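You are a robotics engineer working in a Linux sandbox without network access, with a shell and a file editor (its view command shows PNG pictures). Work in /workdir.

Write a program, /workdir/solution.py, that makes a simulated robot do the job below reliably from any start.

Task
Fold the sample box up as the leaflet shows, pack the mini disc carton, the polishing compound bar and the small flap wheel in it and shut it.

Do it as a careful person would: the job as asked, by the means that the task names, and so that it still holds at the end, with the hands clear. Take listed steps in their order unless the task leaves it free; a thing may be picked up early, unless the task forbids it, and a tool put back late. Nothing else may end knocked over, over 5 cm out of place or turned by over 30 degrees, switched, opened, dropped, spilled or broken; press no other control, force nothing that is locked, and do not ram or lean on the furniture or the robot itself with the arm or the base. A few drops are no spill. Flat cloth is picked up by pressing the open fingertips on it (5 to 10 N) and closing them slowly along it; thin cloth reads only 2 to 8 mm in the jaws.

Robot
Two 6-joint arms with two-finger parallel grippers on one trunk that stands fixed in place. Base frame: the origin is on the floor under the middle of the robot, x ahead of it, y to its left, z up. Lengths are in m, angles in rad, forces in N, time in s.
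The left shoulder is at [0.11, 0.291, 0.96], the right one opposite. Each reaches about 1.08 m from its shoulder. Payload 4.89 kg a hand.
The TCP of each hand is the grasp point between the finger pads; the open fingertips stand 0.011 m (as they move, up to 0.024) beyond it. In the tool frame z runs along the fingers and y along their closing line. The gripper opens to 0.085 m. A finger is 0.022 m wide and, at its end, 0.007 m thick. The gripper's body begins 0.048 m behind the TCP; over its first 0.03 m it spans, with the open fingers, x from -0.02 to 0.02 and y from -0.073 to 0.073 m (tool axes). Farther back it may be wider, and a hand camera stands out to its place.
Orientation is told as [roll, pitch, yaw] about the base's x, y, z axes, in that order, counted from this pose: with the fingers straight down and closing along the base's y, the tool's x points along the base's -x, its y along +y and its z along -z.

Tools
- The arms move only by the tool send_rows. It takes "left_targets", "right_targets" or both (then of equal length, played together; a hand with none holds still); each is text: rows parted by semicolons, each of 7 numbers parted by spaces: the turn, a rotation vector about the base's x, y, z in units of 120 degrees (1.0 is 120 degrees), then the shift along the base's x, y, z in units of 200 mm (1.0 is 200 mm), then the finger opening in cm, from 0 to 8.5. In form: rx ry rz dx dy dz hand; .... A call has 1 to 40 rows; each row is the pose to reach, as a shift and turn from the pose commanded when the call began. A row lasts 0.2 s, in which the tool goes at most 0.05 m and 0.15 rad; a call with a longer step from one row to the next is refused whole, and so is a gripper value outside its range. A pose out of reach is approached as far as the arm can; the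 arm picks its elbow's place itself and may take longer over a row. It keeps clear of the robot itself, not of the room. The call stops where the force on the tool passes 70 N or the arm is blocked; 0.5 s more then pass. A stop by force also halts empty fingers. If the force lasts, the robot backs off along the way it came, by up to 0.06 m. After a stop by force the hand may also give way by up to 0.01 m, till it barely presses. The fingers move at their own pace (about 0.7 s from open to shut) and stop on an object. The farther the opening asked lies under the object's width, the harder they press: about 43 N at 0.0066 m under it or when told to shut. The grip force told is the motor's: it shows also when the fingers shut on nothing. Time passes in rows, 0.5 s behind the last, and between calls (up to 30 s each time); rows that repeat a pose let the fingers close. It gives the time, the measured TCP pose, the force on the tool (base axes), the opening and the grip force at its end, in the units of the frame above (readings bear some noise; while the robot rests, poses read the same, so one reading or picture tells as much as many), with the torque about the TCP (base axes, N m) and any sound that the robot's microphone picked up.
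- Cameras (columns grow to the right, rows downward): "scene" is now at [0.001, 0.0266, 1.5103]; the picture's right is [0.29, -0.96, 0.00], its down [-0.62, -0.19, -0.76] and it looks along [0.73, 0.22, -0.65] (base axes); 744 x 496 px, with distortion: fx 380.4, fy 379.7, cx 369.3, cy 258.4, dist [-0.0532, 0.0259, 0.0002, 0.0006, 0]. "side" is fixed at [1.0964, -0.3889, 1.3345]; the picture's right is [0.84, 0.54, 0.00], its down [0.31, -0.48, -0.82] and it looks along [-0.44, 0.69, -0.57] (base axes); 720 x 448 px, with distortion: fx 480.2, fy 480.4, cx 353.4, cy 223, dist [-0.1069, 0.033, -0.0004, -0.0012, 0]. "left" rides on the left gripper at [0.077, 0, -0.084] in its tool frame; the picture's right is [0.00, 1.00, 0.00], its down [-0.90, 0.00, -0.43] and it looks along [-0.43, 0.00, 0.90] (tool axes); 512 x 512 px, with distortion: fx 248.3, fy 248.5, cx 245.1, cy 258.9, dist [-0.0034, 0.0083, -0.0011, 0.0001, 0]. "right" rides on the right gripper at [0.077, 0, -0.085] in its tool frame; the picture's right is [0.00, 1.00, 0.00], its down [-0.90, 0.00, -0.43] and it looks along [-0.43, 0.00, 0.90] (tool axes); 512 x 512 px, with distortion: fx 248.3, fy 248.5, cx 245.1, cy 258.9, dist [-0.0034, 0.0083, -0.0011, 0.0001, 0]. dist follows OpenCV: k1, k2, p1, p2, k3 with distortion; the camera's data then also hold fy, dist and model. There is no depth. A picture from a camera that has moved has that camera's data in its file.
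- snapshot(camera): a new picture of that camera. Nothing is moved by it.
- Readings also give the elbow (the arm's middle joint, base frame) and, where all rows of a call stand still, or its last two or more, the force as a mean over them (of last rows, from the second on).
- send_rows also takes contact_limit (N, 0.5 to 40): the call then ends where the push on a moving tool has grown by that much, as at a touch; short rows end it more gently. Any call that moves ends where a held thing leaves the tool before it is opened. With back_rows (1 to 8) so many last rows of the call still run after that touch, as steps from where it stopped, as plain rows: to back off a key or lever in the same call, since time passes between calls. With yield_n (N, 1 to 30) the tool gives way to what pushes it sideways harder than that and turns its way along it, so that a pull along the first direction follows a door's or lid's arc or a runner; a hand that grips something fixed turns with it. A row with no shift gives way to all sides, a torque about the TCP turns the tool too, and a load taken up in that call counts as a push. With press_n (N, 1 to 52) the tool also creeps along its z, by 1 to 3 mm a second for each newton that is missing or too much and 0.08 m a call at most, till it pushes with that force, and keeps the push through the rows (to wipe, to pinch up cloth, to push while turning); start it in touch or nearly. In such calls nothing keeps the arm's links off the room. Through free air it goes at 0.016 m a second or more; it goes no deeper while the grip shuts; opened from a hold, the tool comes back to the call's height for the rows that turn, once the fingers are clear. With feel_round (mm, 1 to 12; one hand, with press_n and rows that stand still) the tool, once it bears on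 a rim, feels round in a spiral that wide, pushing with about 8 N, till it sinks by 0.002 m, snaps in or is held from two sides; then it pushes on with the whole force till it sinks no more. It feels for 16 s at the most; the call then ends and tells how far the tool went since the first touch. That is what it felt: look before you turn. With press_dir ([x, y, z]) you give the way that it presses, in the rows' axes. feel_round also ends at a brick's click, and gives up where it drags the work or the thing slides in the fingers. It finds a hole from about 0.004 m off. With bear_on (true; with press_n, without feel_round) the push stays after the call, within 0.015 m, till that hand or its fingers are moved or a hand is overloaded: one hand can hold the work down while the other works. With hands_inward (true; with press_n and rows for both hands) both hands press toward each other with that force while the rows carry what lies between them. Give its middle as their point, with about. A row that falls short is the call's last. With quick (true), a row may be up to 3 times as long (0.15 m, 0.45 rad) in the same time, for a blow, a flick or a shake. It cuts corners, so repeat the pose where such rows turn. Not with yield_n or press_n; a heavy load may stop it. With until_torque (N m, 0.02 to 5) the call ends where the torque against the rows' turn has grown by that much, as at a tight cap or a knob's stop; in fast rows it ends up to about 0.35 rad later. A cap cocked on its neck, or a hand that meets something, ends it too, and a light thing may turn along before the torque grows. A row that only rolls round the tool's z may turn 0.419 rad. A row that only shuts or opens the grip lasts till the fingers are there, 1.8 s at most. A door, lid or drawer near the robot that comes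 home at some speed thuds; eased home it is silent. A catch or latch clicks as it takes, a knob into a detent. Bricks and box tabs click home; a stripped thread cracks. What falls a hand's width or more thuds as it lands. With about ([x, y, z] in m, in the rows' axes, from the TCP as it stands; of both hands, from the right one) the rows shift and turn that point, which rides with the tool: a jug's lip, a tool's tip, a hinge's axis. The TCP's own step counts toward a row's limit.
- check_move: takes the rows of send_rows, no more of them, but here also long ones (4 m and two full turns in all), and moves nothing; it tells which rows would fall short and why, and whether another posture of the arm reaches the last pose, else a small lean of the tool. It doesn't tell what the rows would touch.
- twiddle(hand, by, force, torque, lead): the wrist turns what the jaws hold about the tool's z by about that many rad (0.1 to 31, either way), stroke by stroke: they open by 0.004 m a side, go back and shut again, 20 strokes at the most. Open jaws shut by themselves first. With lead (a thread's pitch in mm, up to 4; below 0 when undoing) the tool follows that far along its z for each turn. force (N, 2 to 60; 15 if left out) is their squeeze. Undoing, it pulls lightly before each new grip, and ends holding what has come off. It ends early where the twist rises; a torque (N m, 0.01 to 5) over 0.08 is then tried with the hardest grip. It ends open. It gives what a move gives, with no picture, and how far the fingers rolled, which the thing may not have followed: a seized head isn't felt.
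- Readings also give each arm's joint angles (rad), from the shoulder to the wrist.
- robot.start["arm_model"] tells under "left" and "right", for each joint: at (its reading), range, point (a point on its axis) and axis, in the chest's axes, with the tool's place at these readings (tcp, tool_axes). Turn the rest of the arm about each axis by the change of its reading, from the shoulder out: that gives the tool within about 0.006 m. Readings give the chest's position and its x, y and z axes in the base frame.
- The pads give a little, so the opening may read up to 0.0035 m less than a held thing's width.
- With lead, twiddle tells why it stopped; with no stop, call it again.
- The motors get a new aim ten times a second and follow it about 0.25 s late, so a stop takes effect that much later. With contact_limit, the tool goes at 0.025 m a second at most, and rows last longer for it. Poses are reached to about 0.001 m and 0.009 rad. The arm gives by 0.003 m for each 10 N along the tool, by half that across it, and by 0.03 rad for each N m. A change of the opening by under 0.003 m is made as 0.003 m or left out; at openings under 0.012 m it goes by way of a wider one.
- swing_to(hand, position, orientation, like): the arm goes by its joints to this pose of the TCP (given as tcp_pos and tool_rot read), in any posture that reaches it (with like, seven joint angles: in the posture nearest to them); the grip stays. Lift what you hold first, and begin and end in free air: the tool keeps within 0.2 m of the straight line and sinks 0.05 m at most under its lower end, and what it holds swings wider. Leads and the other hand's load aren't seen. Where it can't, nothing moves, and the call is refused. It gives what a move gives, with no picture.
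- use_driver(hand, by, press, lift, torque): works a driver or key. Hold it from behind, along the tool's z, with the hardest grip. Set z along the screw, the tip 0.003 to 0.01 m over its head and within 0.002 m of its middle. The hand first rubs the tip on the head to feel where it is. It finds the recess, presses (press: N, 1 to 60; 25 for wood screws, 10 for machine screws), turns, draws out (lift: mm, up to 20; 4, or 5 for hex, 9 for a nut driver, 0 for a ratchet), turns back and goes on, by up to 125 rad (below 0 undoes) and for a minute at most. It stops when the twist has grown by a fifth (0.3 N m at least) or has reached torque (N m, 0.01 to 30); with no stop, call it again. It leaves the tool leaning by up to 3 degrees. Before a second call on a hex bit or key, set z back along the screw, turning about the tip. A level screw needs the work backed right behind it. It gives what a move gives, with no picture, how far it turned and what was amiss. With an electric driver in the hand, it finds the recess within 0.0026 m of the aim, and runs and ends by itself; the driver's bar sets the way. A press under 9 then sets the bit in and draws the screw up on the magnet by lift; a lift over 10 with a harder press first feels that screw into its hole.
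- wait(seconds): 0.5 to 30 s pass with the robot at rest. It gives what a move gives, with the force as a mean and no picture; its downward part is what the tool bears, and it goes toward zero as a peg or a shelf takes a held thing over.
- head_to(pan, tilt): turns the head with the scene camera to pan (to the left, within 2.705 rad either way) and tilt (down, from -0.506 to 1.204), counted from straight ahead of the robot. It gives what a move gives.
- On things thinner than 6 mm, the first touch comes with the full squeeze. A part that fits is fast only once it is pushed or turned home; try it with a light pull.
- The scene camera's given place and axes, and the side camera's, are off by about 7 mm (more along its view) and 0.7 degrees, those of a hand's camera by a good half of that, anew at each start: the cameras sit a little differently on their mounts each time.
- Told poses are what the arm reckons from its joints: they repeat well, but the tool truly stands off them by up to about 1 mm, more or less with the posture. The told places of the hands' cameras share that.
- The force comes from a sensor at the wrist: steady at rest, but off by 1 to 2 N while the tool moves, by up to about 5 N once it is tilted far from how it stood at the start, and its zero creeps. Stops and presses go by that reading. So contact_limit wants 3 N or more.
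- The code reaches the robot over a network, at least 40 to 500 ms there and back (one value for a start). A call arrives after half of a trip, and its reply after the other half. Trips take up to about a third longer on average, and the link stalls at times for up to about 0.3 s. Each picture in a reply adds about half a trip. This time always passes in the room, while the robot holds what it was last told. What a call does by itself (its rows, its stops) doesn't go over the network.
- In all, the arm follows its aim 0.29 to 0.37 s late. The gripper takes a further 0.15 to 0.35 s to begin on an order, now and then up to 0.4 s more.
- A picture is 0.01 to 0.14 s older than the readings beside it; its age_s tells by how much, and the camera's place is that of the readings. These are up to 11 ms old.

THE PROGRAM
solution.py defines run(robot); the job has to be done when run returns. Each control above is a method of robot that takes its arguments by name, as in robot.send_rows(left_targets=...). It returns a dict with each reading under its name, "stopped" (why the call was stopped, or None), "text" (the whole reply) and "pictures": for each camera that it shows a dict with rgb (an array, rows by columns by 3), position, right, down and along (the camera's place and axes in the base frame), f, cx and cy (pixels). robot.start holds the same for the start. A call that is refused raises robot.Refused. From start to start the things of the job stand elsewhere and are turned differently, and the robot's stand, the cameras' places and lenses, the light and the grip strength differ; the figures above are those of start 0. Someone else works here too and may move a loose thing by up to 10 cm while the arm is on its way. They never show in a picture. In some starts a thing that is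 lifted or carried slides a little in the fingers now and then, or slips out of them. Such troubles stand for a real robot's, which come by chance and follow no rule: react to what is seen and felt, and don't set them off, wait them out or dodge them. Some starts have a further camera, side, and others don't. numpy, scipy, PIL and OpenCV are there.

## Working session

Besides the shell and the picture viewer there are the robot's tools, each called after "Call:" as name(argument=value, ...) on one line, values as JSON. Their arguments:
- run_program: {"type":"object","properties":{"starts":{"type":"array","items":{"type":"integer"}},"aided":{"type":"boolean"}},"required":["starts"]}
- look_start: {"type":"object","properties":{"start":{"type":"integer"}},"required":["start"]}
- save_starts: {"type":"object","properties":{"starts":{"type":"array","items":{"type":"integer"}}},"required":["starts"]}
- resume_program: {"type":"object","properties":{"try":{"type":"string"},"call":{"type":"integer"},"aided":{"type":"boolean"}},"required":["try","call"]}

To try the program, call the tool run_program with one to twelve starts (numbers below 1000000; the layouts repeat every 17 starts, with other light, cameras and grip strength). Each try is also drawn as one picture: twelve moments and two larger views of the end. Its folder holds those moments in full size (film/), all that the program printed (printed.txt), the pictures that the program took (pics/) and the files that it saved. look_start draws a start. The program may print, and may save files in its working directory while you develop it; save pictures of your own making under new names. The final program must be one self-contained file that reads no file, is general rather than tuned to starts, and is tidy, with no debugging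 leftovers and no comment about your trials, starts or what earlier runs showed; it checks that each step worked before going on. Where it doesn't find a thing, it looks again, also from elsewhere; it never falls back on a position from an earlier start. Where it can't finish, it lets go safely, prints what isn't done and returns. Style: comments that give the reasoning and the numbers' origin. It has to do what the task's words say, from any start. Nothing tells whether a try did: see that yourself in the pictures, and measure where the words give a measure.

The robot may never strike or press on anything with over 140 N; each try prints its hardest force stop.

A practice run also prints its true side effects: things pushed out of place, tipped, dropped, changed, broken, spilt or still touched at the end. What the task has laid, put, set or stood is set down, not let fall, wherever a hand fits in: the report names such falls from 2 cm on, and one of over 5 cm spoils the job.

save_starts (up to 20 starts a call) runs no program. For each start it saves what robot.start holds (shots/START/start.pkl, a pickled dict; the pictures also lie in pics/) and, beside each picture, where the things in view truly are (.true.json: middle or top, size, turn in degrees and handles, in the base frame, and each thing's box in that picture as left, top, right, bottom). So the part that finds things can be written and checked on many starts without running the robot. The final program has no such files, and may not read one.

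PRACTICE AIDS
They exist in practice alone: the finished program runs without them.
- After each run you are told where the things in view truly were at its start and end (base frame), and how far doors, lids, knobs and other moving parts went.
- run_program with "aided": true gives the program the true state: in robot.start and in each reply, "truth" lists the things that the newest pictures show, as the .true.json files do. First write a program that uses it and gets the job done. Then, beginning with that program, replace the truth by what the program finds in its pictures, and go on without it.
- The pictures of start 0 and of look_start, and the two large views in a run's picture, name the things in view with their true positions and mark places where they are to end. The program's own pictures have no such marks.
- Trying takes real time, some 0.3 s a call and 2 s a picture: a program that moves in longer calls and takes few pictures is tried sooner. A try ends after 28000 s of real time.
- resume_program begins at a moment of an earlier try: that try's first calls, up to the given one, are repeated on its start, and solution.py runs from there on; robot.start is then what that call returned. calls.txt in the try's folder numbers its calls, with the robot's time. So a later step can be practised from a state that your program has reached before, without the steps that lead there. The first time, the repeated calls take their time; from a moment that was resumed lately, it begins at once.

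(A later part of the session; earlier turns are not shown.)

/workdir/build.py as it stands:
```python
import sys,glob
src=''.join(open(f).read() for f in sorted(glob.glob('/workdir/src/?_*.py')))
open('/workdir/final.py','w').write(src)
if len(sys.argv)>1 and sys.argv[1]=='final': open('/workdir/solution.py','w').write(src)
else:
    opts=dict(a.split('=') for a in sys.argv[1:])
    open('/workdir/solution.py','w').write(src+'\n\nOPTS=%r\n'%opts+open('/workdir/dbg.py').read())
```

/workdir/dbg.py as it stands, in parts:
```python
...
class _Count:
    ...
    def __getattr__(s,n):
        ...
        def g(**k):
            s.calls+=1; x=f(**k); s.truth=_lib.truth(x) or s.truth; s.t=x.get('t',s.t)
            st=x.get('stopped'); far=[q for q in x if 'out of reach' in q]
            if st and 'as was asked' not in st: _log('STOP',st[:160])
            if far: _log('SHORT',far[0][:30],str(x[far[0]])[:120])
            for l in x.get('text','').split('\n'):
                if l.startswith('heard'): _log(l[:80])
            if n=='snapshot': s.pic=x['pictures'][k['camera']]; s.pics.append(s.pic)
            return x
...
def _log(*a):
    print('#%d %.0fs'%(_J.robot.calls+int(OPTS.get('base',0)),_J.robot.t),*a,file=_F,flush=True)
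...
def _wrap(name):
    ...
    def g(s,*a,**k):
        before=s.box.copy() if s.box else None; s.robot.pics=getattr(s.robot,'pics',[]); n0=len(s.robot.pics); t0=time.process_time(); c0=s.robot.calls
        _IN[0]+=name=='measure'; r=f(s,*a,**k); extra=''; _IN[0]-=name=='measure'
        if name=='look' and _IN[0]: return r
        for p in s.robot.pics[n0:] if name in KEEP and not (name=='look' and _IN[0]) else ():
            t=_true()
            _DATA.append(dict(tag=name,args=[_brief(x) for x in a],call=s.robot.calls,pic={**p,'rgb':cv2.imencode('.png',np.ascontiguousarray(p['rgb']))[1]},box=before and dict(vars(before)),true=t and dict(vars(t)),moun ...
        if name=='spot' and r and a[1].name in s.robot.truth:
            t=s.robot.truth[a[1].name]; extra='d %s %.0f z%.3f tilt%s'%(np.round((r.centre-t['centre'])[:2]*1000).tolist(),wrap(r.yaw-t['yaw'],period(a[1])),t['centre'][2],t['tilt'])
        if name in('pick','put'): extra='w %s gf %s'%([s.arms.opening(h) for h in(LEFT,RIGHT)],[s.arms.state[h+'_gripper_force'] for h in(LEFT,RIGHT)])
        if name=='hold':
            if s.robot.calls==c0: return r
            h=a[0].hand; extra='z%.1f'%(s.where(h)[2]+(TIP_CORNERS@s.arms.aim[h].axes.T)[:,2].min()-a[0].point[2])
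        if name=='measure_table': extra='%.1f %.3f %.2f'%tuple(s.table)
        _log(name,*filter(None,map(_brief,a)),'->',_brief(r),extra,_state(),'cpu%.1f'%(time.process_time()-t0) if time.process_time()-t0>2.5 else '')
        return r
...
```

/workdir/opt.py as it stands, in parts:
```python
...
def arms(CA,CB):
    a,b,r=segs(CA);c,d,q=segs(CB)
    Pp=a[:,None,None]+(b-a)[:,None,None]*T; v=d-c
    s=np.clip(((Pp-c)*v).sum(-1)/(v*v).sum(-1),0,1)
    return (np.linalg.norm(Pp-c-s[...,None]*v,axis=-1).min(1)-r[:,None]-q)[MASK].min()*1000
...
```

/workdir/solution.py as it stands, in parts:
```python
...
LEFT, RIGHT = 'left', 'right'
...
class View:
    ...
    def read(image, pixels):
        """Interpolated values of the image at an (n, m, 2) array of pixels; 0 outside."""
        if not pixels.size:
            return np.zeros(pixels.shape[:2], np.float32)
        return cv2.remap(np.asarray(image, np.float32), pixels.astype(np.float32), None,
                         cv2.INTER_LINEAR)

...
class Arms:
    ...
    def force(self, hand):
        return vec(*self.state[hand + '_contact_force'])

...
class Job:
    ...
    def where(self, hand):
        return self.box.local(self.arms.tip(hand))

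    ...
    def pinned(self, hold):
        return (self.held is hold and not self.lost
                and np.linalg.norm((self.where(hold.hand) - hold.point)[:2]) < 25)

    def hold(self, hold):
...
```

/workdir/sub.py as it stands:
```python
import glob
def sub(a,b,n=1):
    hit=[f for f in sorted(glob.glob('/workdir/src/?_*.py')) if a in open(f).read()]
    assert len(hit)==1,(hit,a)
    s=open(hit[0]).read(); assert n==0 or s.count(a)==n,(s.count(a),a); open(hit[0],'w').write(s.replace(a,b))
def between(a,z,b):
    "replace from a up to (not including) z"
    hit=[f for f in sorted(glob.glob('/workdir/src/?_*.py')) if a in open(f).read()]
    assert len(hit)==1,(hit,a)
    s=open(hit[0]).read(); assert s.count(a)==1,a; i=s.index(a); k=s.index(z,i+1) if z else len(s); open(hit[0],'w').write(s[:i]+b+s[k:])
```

View /tmp/m.png

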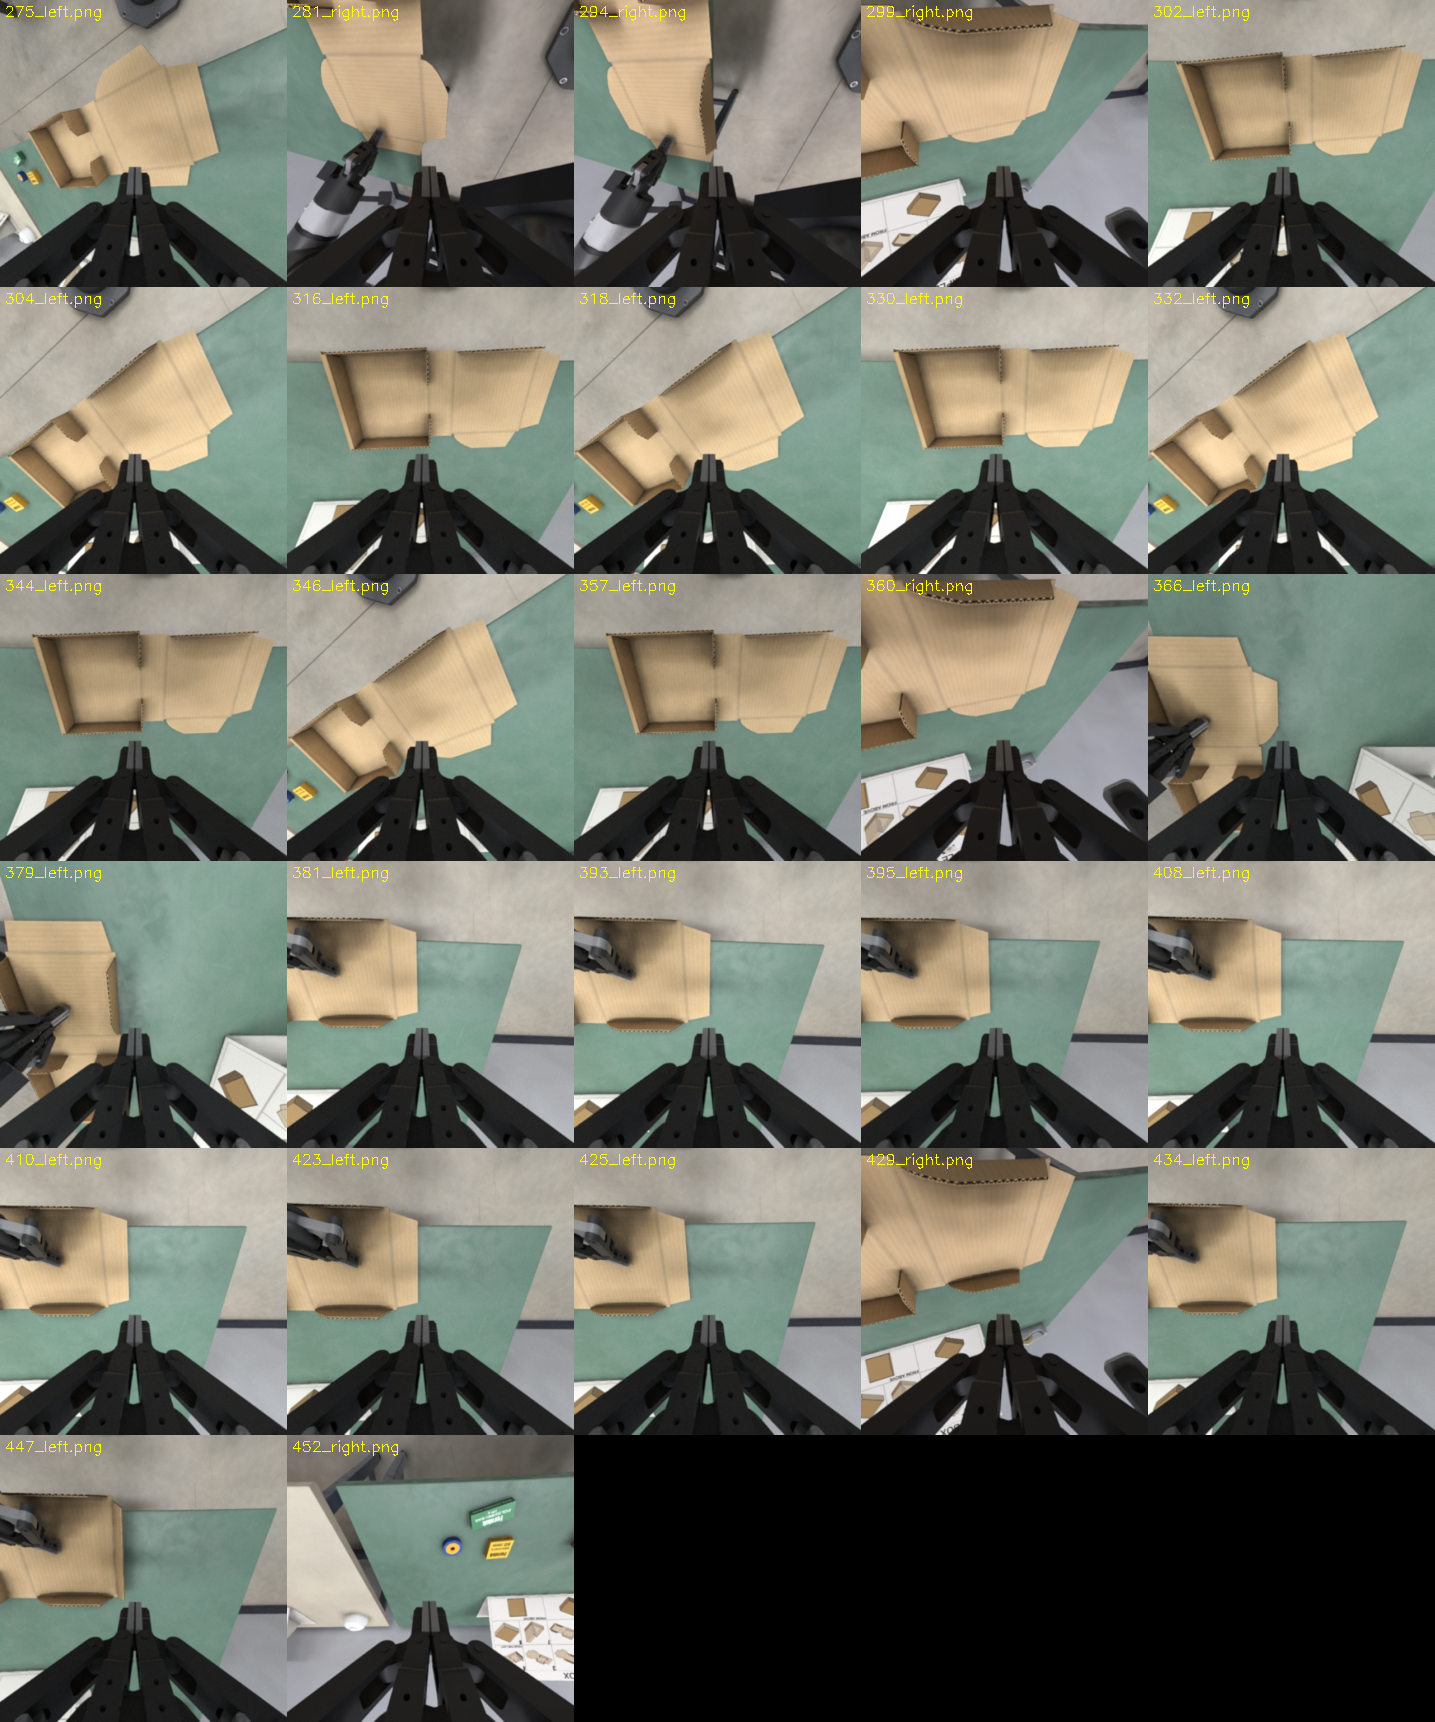

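```bash
cd /workdir && sed -n '80,140p' dbg.py; tail -30 exp.py; grep -n "def \|^import\|^exec" exp.py | head -40; cat anom.py
```

```text
        _J=s; init(s,r)
        if 'load' in OPTS:
            d=pickle.load(open('/workdir/runs/%s/state%d.pkl'%(OPTS['load'],first),'rb'))
            s.box=Box((0,0,0),0); vars(s.box).update(d['box']); s.table=Table(*d['table']); s.mounts=d['mounts']; s.tints=d['tints']
            for h in s.arms.aim: s.arms.aim[h]=s.arms.aim[h]._replace(grip=0.0)
    Job.__init__=make
    def stage(k,f):
        def g(job):
            if k: pickle.dump(dict(box=dict(vars(job.box)),table=tuple(job.table),mounts=job.mounts,tints=job.tints),open('state%d.pkl'%k,'wb'))
            _log('== STEP',k,f.__name__); getattr(job,STEPNAMES[k])()
        return g
    STEPS=[(w,stage(k,f)) for k,(w,f) in enumerate(STEPS)][first:int(OPTS.get('last',99))+1]
    try:
        if 'exp' in OPTS:
            exec(open('/workdir/exp.py').read(),globals()); j=Job(robot); globals()[OPTS['exp']](j)
        else: _run(robot)
    except Exception: traceback.print_exc(file=_F); traceback.print_exc(limit=-2)
    _LAST.clear(); _log('END',_state()); _F.close(); pickle.dump(_DATA,open('data.pkl','wb'))
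STEPNAMES=[{'g':'find_blank'}.get(f.__name__,f.__name__) for _,f in STEPS]
def front2(j):
    a=j.arms; show=shower(j); frame_from(j,(0,-125,85),(270,-18,6),-1)
    for n in HINGES:
        if 'side' in n or 'ear' in n: j.box.expect(n,89,2)
    j.table=Table(j.box.yaw,0.58,0.6); j.held=BEHIND_FRONT; j.seen={BAR:None}; j.expect_front(52,58,16,spread=8)
    def look(h):
        v=j.picture(h); t=_true()
        if t: j.box.centre[:2]=t.centre[:2]
        return v
    j.look=look
    for k in range(3):
        j.tuck_front(k); ok=j.front_locked(); show('locked %s'%ok)
        if ok: break
    j.touch(RIGHT, j.corner((0, -83, 54), attitude(270, -15, 0)), 0.006); a.press([RIGHT], 25, -UP); j.rise(RIGHT); show('end')

def lean1(j):
    a=j.arms
    for cam in('side','scene','right'):
        try: j.robot.snapshot(camera=cam)
        except Exception: continue
        t=_true()
        if t and np.isfinite(list(t.angle.values())).sum()>=11: break
    j.box=t.copy(); j.box.level_spread=0.0003
    for n,v in t.angle.items(): j.box.expect(n,v if np.isfinite(v) else 90,2)
    _log(t.angle,t.yaw)
    j.table=Table(0.0,0.565,0.6)
    for h in a.aim: a.aim[h]=a.aim[h]._replace(grip=0.0)
    view=j.look_inside(RIGHT)
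    for s in(CARTON,BAR): j.spot(view,s,j.box.world((0,0,0)),0.1)
    j.pack()
1:def trace(j,cam='side'):
3:    def move(s,paths,*a,**k):
11:def shut1(j):
13:def shut2(j):
18:def chk(j,hand,poses):
21:def body1(j):
34:def ear1(j):
40:    def at(a, gap=BULGE + 1.9, height=35):
44:def trace2(j):
46:    def move(s,paths,*a,**k):
51:def click1(j):
53:    def take(s,r):
62:def click2(j):
67:def replay106(j):
70:    def show(tag):
89:def shower(j):
92:    def show(tag,setbox=False):
106:def wipe(j):
112:def frame_from(j,point,angles,side):
117:def slide1(j):
127:def raise1(j):
135:    def move(s,paths,step=0.04,**k):
144:def front2(j):
149:    def look(h):
159:def lean1(j):
import sys,re,glob,collections
for d in sorted(glob.glob('runs/%s_start*'%sys.argv[1])):
    st={}; L=open(d+'/log.txt').read().split('\n'); out=[]; cnt=collections.Counter(); step=0; err=0
    for l in L:
        if '|' in l:
            for k,v in re.findall(r'(\w+)=(-?\d+)',l.split('|')[-1]): st[k]=int(v)
        w=l.split()
        if len(w)<3: continue
        cnt[w[2]]+=1
        if 'STEP' in l: step=int(w[4])
        if 'STEP 4' in l: out.append('sides %s/%s'%(st.get('ns'),st.get('fs')))
        if w[2]=='dwell' and step==4: out.append('ABC %s/%s/%s'%(st.get('A'),st.get('B'),st.get('C')))
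        if w[2]=='measure_table': out.append('table '+' '.join(w[4:7]))
        if w[2] in('STOP','SHORT'): out.append(l[:110])
        if w[2]=='heard:' and 'click' not in l: out.append(l[:60])
        m=re.search(r'(look|measure) .*err \[([^\]]*)\]',l)
        if m and step>1:
            e=max(abs(float(x)) for x in m.group(2).split(',')[:2]); err=max(err,e)
    print(d[5:],*out,{k:cnt[k] for k in('drag','lift_edge','overfold','raise_front','tuck_front','pick','put','rake','survey','tuck_lid')}.values(),'maxerr',err)
```

```bash
cd /workdir && python3 - <<'EOF'
from sub import *
sub('''        return (self.held is hold and not self.lost
                and np.linalg.norm((self.where(hold.hand) - hold.point)[:2]) < 25)
''','''        """Whether the finger is on its spot and still presses; a stop by force ends the push."""
        return (self.held is hold and not self.lost
                and self.arms.force(hold.hand)[2] > hold.force / 2
                and np.linalg.norm((self.where(hold.hand) - hold.point)[:2]) < 25)
''')
s=open('dbg.py').read()
s=s.replace("""_log('STOP',st[:160])""","""_log('STOP',st[:160],[f.name for f in traceback.extract_stack()[-9:-1] if f.name!='g'],[x.get(h+'_contact_force') for h in('left','right')],'\\n',x.get('text','')[:900])
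            if n=='send_rows' and max(np.linalg.norm(x[h+'_contact_force']) for h in('left','right'))>56: _log('HIGH',[f.name for f in traceback.extract_stack()[-9:-1] if f.name!='g'],[x.get(h+'_contact_force') for h in('left','right')])""")
s=s.replace("""        if name=='measure_table':""","""        if name in('lift_edge','overfold'): extra='F %s'%[np.round(s.arms.force(h)@s.box.axes).tolist() for h in(LEFT,RIGHT)]
        if name=='measure_table':""")
open('dbg.py','w').write(s)
EOF
python3 build.py && python3 -c "import ast;ast.parse(open('/workdir/solution.py').read())"
```

```text
(no output)
```

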